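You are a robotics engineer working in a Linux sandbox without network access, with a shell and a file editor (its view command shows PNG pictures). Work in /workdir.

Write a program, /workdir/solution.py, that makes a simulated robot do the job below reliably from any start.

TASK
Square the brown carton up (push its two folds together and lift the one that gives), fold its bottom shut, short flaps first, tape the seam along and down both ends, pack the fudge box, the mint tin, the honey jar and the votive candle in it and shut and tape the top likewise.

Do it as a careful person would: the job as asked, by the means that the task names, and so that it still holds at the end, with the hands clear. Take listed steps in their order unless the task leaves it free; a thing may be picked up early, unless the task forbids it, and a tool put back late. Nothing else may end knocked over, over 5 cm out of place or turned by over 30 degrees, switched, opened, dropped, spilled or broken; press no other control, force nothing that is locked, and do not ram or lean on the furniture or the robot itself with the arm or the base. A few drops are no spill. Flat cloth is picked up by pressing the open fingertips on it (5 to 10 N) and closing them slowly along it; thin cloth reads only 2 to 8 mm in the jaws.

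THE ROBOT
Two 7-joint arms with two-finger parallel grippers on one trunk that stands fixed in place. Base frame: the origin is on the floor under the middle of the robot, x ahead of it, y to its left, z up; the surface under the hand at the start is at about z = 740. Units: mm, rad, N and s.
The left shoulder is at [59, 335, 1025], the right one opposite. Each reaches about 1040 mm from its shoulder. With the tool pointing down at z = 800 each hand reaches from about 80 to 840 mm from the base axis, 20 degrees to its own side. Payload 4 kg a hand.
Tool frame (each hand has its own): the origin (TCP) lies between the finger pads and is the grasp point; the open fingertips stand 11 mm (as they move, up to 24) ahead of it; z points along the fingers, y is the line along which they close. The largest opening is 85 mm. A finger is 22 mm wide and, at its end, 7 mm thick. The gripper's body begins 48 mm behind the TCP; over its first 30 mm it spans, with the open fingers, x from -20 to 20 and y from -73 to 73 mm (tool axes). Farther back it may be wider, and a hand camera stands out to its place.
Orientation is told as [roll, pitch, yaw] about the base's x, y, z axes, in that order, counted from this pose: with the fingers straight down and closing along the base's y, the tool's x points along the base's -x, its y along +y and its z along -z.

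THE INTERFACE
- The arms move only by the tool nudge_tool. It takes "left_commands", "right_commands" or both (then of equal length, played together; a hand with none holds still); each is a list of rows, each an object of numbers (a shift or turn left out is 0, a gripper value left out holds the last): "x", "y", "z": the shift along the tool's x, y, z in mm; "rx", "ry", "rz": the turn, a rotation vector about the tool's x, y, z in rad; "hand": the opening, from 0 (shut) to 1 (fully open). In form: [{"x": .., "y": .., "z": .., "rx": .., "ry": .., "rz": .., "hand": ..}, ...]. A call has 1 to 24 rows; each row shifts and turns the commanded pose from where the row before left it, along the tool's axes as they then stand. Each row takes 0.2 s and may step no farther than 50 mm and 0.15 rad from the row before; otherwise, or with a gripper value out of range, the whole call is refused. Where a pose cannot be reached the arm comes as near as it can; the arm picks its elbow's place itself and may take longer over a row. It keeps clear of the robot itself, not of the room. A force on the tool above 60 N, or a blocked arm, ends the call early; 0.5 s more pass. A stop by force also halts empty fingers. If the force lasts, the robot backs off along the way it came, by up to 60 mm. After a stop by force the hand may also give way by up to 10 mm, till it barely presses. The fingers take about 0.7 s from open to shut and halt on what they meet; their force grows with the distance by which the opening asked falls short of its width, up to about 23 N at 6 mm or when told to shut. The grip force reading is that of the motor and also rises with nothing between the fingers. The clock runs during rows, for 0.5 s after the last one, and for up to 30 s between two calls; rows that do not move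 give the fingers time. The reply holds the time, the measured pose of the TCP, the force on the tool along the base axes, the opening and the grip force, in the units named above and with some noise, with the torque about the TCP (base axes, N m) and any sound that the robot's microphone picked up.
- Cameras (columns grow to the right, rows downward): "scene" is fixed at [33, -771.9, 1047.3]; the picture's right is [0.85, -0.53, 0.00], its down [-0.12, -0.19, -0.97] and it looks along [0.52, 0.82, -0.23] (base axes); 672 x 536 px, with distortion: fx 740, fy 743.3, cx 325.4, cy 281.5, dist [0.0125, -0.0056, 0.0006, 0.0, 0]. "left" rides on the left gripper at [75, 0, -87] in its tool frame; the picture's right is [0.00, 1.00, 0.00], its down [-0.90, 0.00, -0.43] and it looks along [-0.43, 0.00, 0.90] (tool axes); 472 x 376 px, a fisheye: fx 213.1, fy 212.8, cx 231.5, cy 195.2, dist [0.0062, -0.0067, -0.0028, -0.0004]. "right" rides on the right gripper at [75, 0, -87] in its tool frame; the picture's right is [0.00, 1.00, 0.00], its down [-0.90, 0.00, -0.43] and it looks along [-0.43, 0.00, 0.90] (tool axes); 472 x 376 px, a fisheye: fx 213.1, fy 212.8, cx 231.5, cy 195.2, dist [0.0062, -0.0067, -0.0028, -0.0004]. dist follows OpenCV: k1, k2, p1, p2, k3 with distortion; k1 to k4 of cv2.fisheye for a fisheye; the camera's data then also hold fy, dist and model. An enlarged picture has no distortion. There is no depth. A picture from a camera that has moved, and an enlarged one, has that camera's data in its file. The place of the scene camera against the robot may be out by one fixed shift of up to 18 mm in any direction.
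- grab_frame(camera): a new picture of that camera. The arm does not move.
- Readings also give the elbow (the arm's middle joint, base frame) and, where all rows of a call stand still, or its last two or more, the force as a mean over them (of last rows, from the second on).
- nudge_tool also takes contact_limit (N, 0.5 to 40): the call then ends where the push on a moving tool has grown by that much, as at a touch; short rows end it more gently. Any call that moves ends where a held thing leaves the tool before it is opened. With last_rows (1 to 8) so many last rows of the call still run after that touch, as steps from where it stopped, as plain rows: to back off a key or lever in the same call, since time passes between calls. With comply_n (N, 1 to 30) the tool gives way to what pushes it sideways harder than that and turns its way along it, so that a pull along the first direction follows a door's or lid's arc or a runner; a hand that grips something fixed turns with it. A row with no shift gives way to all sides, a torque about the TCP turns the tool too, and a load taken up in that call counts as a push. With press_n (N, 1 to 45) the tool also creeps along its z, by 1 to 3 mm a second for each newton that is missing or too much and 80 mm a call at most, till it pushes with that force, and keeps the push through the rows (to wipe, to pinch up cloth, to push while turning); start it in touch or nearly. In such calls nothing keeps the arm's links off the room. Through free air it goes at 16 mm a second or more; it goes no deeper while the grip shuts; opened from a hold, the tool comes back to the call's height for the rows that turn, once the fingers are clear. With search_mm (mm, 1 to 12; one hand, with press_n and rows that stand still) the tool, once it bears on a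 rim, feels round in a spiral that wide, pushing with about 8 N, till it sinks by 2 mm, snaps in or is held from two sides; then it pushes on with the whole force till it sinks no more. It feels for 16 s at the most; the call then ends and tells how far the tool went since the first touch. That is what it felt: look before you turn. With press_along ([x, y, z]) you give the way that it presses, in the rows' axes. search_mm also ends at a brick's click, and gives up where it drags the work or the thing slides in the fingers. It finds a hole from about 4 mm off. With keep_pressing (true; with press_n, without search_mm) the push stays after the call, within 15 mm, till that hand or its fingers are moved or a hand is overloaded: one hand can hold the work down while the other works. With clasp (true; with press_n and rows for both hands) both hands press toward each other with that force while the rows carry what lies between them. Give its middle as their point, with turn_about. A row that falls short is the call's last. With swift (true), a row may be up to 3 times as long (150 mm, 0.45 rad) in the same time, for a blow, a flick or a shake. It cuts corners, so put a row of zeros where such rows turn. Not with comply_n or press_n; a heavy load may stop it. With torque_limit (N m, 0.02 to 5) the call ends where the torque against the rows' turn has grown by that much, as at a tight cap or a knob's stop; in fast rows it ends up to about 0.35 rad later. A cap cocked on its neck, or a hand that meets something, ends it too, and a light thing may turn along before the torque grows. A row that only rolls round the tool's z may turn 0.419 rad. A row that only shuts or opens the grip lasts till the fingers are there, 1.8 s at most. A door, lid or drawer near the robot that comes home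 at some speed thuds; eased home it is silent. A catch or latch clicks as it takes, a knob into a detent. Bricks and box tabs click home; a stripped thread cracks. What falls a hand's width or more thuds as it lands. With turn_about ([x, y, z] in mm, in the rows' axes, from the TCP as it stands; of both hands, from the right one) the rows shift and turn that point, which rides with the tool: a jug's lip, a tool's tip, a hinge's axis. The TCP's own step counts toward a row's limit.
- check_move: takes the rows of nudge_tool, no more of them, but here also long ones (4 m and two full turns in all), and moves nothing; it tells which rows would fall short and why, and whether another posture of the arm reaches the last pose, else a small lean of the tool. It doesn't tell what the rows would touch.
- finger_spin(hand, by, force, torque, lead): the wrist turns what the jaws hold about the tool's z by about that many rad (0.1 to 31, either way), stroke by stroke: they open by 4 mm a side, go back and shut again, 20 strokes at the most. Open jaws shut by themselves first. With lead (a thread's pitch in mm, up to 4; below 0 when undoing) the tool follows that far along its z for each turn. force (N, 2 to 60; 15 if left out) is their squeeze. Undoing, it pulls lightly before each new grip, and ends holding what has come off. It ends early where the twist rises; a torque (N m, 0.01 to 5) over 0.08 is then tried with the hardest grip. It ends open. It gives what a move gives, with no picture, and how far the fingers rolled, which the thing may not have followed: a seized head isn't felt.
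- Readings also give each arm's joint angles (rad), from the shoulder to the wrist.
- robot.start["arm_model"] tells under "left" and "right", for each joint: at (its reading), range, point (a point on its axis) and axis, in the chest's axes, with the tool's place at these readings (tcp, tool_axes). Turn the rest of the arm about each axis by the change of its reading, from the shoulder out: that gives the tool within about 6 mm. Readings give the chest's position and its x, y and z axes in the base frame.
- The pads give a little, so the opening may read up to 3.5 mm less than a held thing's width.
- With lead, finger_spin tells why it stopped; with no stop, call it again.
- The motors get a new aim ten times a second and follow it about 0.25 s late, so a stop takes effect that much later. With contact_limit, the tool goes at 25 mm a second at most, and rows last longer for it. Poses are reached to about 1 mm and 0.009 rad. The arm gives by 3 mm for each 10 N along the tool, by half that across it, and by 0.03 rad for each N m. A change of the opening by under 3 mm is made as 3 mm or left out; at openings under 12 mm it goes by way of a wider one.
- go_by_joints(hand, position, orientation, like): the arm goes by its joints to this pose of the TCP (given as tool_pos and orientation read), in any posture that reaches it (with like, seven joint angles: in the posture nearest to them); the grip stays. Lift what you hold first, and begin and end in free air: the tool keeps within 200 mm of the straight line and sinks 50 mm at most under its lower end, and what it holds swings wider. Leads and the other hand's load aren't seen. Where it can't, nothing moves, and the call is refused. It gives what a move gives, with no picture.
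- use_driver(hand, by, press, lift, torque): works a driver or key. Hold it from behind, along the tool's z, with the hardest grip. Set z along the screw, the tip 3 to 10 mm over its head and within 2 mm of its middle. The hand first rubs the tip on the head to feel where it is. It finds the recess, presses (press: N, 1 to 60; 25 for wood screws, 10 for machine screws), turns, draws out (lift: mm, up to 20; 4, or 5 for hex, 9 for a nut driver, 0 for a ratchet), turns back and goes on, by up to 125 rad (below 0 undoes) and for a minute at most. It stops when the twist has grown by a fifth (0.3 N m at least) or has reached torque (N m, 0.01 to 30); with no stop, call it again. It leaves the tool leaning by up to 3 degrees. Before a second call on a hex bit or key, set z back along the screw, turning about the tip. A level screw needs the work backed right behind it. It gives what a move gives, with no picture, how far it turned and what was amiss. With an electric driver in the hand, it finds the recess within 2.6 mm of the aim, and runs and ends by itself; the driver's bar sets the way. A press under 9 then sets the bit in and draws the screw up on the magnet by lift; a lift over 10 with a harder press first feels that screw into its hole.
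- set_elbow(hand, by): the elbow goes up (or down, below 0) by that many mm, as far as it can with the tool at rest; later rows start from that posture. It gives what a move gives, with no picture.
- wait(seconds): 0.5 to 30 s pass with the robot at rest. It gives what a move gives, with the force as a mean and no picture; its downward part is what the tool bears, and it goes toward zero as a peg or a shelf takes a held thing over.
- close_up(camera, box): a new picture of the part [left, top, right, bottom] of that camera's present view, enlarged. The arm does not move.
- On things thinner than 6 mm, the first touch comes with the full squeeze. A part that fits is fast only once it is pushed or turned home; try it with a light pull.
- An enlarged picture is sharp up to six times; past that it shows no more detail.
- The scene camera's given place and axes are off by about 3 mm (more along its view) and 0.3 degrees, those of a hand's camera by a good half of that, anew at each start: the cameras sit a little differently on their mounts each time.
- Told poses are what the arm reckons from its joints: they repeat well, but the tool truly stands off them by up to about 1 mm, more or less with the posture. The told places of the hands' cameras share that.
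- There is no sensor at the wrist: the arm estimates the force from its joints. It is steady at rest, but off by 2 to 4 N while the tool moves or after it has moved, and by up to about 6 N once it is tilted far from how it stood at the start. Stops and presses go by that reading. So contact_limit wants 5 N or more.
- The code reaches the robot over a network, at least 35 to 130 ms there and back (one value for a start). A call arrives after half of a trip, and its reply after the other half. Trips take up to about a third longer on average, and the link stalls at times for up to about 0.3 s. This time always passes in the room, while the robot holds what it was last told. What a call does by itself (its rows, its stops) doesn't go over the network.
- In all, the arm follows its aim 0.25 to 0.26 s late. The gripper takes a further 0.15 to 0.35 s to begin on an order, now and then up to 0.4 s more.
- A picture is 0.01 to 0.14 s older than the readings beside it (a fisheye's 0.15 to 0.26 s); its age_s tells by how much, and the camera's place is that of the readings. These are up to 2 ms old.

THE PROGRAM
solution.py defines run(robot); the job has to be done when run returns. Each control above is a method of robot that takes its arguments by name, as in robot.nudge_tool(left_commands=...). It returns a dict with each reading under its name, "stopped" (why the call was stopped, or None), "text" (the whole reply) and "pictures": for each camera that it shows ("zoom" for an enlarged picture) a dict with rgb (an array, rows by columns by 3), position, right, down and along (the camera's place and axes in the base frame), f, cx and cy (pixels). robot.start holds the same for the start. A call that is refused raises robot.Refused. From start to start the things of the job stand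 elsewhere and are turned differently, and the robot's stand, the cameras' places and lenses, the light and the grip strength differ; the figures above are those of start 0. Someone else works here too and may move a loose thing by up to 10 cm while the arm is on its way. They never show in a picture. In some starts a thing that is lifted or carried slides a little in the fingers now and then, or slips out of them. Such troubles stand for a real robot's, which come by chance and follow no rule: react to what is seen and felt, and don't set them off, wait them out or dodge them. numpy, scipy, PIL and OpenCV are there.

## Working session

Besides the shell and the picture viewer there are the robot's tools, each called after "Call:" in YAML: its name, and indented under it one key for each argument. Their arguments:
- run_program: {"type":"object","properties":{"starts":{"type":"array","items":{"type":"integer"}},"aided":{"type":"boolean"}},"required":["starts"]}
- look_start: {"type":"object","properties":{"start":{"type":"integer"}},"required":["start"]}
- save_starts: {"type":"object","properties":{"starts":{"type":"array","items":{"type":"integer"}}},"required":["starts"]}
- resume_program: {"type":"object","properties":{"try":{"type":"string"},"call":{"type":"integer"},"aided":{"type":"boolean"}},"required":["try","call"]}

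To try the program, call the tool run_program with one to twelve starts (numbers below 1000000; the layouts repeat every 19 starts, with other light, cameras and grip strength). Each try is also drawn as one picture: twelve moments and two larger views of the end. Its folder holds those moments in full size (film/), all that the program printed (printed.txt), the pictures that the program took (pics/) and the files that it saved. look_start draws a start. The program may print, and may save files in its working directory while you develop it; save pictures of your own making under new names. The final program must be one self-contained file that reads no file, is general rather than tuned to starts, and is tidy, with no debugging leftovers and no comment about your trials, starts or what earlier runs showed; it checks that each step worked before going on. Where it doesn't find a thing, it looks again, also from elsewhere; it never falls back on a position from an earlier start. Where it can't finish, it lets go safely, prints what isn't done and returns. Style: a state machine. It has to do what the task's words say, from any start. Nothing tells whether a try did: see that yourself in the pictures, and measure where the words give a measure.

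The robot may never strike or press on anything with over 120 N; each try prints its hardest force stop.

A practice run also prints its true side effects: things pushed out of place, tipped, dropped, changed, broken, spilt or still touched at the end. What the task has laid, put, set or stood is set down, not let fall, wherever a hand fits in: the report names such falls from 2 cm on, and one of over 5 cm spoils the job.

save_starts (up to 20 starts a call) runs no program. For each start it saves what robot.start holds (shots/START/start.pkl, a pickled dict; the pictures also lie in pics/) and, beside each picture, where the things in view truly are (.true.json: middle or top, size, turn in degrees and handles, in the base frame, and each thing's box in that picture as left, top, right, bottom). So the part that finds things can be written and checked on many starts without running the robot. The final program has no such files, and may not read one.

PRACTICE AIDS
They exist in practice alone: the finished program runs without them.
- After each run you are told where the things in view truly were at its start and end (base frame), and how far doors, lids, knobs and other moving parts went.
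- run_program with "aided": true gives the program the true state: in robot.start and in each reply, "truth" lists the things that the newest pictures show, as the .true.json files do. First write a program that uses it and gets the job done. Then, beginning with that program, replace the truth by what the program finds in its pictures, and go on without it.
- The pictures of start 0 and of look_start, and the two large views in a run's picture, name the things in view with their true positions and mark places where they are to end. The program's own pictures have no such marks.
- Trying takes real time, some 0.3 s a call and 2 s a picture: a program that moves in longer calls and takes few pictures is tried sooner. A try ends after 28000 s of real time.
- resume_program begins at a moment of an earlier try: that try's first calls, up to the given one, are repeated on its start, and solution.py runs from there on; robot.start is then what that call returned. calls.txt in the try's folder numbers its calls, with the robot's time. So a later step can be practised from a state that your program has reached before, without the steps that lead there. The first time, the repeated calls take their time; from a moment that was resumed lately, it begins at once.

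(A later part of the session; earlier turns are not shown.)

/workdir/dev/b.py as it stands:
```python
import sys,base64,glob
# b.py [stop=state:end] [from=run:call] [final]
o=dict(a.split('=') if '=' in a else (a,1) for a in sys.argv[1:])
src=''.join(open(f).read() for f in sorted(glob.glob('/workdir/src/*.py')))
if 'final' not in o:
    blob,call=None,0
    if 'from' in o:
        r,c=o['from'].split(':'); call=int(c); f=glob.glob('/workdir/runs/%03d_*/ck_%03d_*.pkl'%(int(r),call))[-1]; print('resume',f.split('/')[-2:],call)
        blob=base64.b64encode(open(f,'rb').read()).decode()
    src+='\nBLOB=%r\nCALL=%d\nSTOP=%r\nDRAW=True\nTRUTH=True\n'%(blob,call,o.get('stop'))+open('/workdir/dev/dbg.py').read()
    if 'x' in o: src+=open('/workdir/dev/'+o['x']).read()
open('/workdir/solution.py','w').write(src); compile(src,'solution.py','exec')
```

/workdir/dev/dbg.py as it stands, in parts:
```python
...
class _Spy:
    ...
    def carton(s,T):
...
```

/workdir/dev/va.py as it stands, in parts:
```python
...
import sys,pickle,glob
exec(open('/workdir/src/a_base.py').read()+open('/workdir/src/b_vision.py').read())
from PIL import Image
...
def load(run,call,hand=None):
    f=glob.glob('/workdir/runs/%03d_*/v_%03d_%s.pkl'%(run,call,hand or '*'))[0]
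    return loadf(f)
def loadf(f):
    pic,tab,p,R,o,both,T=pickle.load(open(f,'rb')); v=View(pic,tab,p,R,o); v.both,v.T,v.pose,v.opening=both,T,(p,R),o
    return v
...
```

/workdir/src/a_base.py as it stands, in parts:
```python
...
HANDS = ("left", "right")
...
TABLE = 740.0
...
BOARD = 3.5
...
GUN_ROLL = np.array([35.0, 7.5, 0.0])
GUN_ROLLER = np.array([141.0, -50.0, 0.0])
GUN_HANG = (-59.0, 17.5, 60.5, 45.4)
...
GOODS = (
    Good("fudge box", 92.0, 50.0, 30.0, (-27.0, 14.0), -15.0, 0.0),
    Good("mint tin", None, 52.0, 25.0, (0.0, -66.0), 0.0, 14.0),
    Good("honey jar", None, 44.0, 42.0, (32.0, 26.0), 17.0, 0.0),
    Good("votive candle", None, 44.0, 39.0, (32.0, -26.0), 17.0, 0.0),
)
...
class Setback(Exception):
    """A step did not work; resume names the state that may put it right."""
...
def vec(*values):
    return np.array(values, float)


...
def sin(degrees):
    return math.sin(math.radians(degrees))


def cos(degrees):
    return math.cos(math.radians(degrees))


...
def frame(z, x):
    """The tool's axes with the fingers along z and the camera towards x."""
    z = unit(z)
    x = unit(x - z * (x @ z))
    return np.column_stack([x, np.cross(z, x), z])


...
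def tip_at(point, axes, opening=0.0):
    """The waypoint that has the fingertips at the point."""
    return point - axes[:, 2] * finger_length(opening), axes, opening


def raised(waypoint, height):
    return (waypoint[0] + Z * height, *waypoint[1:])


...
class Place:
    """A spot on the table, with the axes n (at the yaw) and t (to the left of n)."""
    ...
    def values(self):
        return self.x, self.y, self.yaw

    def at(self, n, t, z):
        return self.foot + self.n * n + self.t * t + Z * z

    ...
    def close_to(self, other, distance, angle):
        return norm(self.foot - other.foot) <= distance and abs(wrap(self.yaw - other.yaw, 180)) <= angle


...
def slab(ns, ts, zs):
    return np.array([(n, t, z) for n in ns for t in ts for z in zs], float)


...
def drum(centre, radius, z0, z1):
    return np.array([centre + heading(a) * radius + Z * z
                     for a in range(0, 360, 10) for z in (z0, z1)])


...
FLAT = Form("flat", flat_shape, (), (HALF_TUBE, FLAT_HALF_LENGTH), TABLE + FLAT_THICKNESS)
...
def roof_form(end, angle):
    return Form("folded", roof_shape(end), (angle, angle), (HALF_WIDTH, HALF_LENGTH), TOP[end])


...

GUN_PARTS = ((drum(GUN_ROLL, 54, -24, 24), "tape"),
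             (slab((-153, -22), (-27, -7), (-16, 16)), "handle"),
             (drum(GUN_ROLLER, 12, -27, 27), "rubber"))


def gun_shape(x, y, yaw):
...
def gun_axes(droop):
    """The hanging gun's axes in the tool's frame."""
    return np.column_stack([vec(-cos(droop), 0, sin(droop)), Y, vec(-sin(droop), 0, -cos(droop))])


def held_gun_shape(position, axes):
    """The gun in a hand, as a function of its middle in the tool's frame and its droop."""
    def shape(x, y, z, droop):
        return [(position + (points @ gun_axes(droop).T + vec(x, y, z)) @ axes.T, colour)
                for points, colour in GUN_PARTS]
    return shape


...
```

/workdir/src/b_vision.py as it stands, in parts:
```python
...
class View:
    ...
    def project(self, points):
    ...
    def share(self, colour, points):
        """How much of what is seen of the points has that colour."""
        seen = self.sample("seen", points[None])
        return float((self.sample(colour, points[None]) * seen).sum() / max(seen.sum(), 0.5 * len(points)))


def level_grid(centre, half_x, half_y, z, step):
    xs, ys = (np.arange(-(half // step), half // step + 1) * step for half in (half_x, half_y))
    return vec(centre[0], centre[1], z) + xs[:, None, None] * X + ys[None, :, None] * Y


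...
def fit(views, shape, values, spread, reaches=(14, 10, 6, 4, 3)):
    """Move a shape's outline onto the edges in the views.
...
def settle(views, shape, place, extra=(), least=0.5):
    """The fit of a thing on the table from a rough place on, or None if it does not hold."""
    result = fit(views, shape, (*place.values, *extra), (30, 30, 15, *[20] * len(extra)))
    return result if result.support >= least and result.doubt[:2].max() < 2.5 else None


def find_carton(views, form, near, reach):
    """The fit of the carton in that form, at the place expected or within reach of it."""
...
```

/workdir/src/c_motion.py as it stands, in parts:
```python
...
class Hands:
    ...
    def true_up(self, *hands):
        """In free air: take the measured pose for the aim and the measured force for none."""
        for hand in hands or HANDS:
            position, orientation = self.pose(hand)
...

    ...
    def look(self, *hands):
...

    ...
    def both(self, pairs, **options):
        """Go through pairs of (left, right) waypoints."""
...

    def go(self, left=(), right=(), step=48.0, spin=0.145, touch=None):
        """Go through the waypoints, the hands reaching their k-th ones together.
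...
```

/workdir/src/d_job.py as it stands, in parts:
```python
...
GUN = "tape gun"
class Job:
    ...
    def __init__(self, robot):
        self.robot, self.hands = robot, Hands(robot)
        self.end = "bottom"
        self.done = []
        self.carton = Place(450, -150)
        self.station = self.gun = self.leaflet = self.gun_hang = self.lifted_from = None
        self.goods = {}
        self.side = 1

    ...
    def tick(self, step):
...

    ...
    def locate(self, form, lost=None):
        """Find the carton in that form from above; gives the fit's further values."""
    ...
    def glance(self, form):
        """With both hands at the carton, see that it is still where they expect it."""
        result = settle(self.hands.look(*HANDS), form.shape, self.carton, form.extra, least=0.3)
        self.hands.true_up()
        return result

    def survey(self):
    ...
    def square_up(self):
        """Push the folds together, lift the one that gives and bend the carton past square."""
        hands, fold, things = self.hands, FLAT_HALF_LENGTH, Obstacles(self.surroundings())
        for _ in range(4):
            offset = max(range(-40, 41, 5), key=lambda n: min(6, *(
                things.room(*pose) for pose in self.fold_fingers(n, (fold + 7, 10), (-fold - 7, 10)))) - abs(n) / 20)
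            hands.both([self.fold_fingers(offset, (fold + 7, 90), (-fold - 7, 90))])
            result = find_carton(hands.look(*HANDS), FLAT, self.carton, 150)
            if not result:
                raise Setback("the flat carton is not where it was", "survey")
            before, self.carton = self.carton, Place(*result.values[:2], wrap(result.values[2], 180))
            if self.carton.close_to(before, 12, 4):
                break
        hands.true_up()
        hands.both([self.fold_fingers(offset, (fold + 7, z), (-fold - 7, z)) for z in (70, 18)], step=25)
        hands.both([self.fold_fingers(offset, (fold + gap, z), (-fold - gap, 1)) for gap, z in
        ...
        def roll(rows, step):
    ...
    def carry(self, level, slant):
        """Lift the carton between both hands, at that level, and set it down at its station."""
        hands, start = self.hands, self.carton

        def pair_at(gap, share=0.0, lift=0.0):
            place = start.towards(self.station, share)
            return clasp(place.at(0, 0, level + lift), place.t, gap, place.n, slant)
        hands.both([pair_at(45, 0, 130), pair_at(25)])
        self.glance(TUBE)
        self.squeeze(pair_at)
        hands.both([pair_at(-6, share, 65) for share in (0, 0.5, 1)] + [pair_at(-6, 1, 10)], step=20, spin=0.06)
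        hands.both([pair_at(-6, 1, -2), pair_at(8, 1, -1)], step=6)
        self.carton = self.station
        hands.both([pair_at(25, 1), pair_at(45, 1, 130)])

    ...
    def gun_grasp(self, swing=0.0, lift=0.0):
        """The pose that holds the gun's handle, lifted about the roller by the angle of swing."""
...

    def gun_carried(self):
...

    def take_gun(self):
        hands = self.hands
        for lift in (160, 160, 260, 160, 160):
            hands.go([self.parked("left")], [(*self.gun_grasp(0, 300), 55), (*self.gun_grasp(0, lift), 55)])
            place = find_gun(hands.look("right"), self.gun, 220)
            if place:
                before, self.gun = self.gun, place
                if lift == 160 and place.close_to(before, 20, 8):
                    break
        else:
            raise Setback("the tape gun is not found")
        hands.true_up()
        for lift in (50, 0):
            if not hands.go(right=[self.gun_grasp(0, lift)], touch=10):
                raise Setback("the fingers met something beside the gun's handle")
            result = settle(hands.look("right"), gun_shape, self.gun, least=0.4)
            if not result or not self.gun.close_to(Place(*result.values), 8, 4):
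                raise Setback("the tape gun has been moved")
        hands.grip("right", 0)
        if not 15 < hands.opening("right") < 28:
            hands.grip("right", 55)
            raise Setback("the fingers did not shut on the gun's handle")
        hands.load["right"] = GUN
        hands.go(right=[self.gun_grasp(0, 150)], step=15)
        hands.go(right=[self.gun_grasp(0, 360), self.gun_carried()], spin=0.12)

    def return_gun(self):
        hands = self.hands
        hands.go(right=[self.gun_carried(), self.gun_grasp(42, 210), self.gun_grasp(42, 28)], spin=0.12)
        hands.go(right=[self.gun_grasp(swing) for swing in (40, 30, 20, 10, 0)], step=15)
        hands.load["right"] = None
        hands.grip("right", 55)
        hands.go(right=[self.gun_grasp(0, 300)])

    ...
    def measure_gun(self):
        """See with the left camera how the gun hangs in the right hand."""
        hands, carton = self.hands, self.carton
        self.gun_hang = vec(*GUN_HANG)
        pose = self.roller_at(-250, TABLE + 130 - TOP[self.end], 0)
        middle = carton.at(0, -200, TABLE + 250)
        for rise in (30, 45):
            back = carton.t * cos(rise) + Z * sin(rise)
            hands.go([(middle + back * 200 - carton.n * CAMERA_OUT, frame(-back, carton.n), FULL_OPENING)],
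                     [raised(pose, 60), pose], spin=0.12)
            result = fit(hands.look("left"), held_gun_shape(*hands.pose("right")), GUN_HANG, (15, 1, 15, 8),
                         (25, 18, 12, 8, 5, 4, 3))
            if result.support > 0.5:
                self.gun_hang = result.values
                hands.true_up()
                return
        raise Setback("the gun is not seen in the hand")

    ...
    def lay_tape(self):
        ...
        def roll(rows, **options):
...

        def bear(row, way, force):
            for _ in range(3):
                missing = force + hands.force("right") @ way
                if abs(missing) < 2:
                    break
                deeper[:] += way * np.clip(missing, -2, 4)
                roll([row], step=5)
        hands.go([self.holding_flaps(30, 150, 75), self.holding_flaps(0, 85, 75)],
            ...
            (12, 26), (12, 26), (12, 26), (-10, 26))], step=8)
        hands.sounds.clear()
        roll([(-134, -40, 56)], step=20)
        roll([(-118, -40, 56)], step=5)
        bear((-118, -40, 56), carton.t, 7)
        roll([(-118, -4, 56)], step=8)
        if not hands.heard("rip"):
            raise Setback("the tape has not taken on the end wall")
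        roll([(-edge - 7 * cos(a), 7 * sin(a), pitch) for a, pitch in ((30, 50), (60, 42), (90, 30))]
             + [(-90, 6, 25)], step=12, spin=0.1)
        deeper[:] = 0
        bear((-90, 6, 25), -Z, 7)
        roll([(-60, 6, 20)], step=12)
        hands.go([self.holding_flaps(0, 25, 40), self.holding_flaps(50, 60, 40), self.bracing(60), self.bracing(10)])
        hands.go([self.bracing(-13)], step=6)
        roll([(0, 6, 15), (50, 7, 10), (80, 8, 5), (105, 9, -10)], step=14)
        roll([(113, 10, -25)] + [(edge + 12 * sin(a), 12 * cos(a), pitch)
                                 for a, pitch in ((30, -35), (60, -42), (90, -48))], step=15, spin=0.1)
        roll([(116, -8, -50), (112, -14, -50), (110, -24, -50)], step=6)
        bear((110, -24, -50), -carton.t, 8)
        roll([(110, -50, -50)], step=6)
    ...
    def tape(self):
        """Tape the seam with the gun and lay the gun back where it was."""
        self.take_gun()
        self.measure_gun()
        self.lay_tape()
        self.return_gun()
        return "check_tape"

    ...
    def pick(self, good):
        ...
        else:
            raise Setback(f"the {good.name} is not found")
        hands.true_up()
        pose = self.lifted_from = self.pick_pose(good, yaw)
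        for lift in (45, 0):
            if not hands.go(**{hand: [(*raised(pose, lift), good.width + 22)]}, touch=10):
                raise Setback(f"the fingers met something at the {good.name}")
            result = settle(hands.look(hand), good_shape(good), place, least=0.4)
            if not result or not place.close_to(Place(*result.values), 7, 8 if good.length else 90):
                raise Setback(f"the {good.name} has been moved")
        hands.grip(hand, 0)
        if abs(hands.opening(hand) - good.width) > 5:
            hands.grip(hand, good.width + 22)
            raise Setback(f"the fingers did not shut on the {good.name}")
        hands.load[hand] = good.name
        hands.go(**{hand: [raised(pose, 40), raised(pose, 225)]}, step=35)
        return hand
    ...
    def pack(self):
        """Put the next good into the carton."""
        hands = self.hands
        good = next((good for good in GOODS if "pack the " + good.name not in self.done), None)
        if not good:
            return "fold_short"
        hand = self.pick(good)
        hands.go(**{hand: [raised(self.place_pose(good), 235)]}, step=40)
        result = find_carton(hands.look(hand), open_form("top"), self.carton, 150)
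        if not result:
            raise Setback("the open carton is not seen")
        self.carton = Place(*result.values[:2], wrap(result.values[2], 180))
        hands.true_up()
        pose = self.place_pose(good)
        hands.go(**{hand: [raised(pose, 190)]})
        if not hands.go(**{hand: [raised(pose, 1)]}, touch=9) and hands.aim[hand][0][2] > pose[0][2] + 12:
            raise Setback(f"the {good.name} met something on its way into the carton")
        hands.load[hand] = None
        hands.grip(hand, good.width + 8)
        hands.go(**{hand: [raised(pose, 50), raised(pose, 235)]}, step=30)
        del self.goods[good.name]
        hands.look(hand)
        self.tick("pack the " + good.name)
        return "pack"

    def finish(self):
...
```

```bash
cd /workdir; python3 - <<'EOF'
p='src/a_base.py'; s=open(p).read()
s=s.replace('''        return [(position + (points @ gun_axes(droop).T + vec(x, y, z)) @ axes.T, colour)
                for points, colour in GUN_PARTS]
''','''        return [(position + (points @ gun_axes(droop).T + vec(x, y, z)) @ axes.T, colour)
                for points, colour in HELD_GUN_PARTS]
''')
s=s.replace('''GUN_PARTS = ((drum(GUN_ROLL, 54, -24, 24), "tape"),
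             (slab((-153, -22), (-27, -7), (-16, 16)), "handle"),
             (drum(GUN_ROLLER, 12, -27, 27), "rubber"))
''','''GUN_PARTS = ((drum(GUN_ROLL, 54, -24, 24), "tape"),
             (slab((-153, -22), (-27, -7), (-16, 16)), "handle"),
             (drum(GUN_ROLLER, 12, -27, 27), "rubber"))
HELD_GUN_PARTS = ((np.vstack([GUN_PARTS[0][0], drum(GUN_ROLLER, 12, -24, 24)]), "tape"), GUN_PARTS[1])
''')
open(p,'w').write(s)

p='src/d_job.py'; s=open(p).read()
s=s.replace('''        result = settle(self.hands.look(*HANDS), form.shape, self.carton, form.extra, least=0.3)
        self.hands.true_up()
        return result
''','''        result = settle(self.hands.look(*HANDS), form.shape, self.carton, form.extra, least=0.4)
        if not result or not self.carton.close_to(Place(*result.values[:3]), 13, 5):
            raise Setback("the carton is not where the hands expect it")
        self.hands.true_up()
''')
s=s.replace("result = find_carton(hands.look(*HANDS), FLAT, self.carton, 150)","result = settle(hands.look(*HANDS), flat_shape, self.carton, least=0.4)")
s=s.replace('''        hands, start = self.hands, self.carton

        def pair_at(gap, z, angle=0.0, slant=22.0):''','''        self.locate(roof_form("bottom", 90.0))
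        hands, start = self.hands, self.carton

        def pair_at(gap, z, angle=0.0, slant=22.0):''')
s=s.replace("Place(*result.values), 8, 4)","Place(*result.values), 11, 4)").replace("Place(*result.values), 7, 8 if","Place(*result.values), 10, 8 if")
s=s.replace('''        hands.load["right"] = GUN
        hands.go(right=[self.gun_grasp(0, 150)], step=15)
        hands.go(right=[self.gun_grasp(0, 360), self.gun_carried()], spin=0.12)

    def return_gun(self):
        hands = self.hands
''','''        hands.load["right"], self.gun_home = GUN, self.gun_home or self.gun
        hands.go(right=[self.gun_grasp(0, 150)], step=15)
        hands.go(right=[self.gun_grasp(0, 360)])

    def tip_gun(self):
        """With the left hand, tip the gun in the right one till its handle rests on the palm."""
        hands, grip = self.hands, vec(470, self.carton.y - 140, TABLE + 430)

        def finger(droop, clear=0.0):
            ahead, up = Y * cos(droop) - Z * sin(droop), Y * sin(droop) + Z * cos(droop)
            return tip_at(grip + 127 * ahead + (17 + clear) * up - 15 * X, frame(-Y - Z, X))
        hands.go(right=[(grip, frame(-Z, -Y))], spin=0.12)
        hands.go([raised(hands.aim["left"], 190), finger(0, 60), finger(0, 10)])
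        hands.go([finger(droop) for droop in np.linspace(0, GUN_HANG[3], 6)], step=12)
        hands.go([finger(GUN_HANG[3], 120)])
        hands.go(right=[self.gun_carried()], spin=0.12)

    def return_gun(self):
        hands, self.gun = self.hands, self.gun_home
''')
s=s.replace('''        hands.load["right"] = None
        hands.grip("right", 55)
        hands.go(right=[self.gun_grasp(0, 300)])''','''        hands.load["right"] = self.gun_home = None
        hands.grip("right", 55)
        hands.go(right=[self.gun_grasp(0, 300)])''')
s=s.replace("self.gun = self.leaflet = self.gun_hang =","self.gun = self.gun_home = self.leaflet = self.gun_hang =")
s=s.replace('''        self.take_gun()
''','''        self.take_gun()
        self.tip_gun()
''')
s=s.replace("if result.support > 0.5:\n                self.gun_hang","if result.support > 0.4 and np.all(np.abs(result.values - GUN_HANG) < (25, 5, 25, 12)):\n                self.gun_hang")
s=s.replace('''                if abs(missing) < 2:
                    break
                deeper[:] += way * np.clip(missing, -2, 4)
''','''                if -7 < missing < 2:
                    break
                deeper[:] += way * np.clip(missing, -1, 4)
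''')
s=s.replace('''        roll([(-edge - 7 * cos(a), 7 * sin(a), pitch) for a, pitch in ((30, 50), (60, 42), (90, 30))]
             + [(-90, 6, 25)], step=12, spin=0.1)
        deeper[:] = 0
        bear((-90, 6, 25), -Z, 7)
''','''        deeper[:] /= 2
        roll([(-120, 6, 52), (-119, 12, 44), (-110, 12, 34), (-100, 8, 28), (-90, 6, 25)], step=12, spin=0.1)
        deeper[:] = 0
        bear((-90, 6, 25), -Z, 6)
''')
s=s.replace('''        del self.goods[good.name]
        hands.look(hand)
        self.tick("pack the " + good.name)
''','''        del self.goods[good.name]
        top = self.carton.at(*good.slot, TABLE + 1.5 * BOARD + good.height)
        print(good.name, hands.look(hand)[0].share(good.name, level_grid(top, 14, 14, top[2], 2).reshape(-1, 3)))
        self.tick("pack the " + good.name)
''')
open(p,'w').write(s)
EOF
python3 dev/b.py; cd dev; python3 -c "
from va import *
for k,c in((0,96),(0,151),(0,330)):
  for f in glob.glob('/workdir/runs/048_start%d/v_*_left.pkl'%k):
    if abs(int(f.split('_')[-2])-c)<2:
        v=loadf(f); r=fit([v],held_gun_shape(*v.both['right']),GUN_HANG,(15,1,15,8),(25,18,12,8,5,4,3)); print(f,r)
        g=v.T['green tape gun']; p,R=v.both['right']; print(R.T@(np.array(g['centre'])-p))
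for c in (219,242,265,288):
    v=load(48,c) if 0 else loadf(glob.glob('/workdir/runs/048_start0/v_%03d_*'%c)[0]); T=v.T
    for g in GOODS:
        if g.name in T and T[g.name]['centre'][1]<-80:
            p=np.array(T[g.name]['centre'],float); p[2]+=g.height/2
            G=level_grid(p,14,14,p[2],2).reshape(-1,3); px=np.round(v.project(G)).astype(int); r=v.ratios[px[:,1],px[:,0]]
            print(c,g.name,np.median(r,axis=0),r.std(axis=0),'own %.2f card %.2f'%(v.share(g.name,G),v.share('card',G)))
"
```

```text
/workdir/runs/048_start0/v_096_left.pkl Fit(values=array([-54.72,  17.68,  60.64,  45.41]), support=0.7, doubt=array([0.43, 0.68, 0.43, 0.14]))
[-56.33  17.74  58.  ]
/workdir/runs/048_start0/v_151_left.pkl Fit(values=array([-55.42,  17.76,  62.08,  45.75]), support=0.6961538461538461, doubt=array([0.42, 0.68, 0.43, 0.14]))
[-56.67  17.91  59.76]
/workdir/runs/048_start0/v_330_left.pkl Fit(values=array([-51.09,  17.93,  66.35,  48.92]), support=0.7104247104247104, doubt=array([0.4 , 0.68, 0.45, 0.14]))
[-52.59  17.35  65.07]
219 fudge box [ 0.53  0.   -1.15] [0.1  0.05 0.26] own 0.87 card 0.32
242 fudge box [ 0.55 -0.   -1.3 ] [0.19 0.07 0.37] own 0.82 card 0.28
242 mint tin [-0.3   0.39 -0.94] [0.19 0.17 0.21] own 0.44 card 0.00
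265 fudge box [ 0.55  0.01 -1.28] [0.13 0.05 0.3 ] own 0.88 card 0.32
265 mint tin [-0.14  0.28 -0.95] [0.16 0.09 0.13] own 0.69 card 0.00
265 honey jar [ 0.47  0.85 -0.55] [0.01 0.06 0.11] own 1.00 card 0.02
288 fudge box [ 0.5   0.01 -1.18] [0.09 0.03 0.23] own 0.89 card 0.40
288 mint tin [-0.22  0.42 -1.05] [0.15 0.16 0.17] own 0.35 card 0.00
288 honey jar [ 0.45  0.83 -0.49] [0.01 0.04 0.05] own 1.00 card 0.01
288 votive candle [ 0.24 -0.02  0.  ] [0.01 0.02 0.11] own 0.72 card 0.14
```

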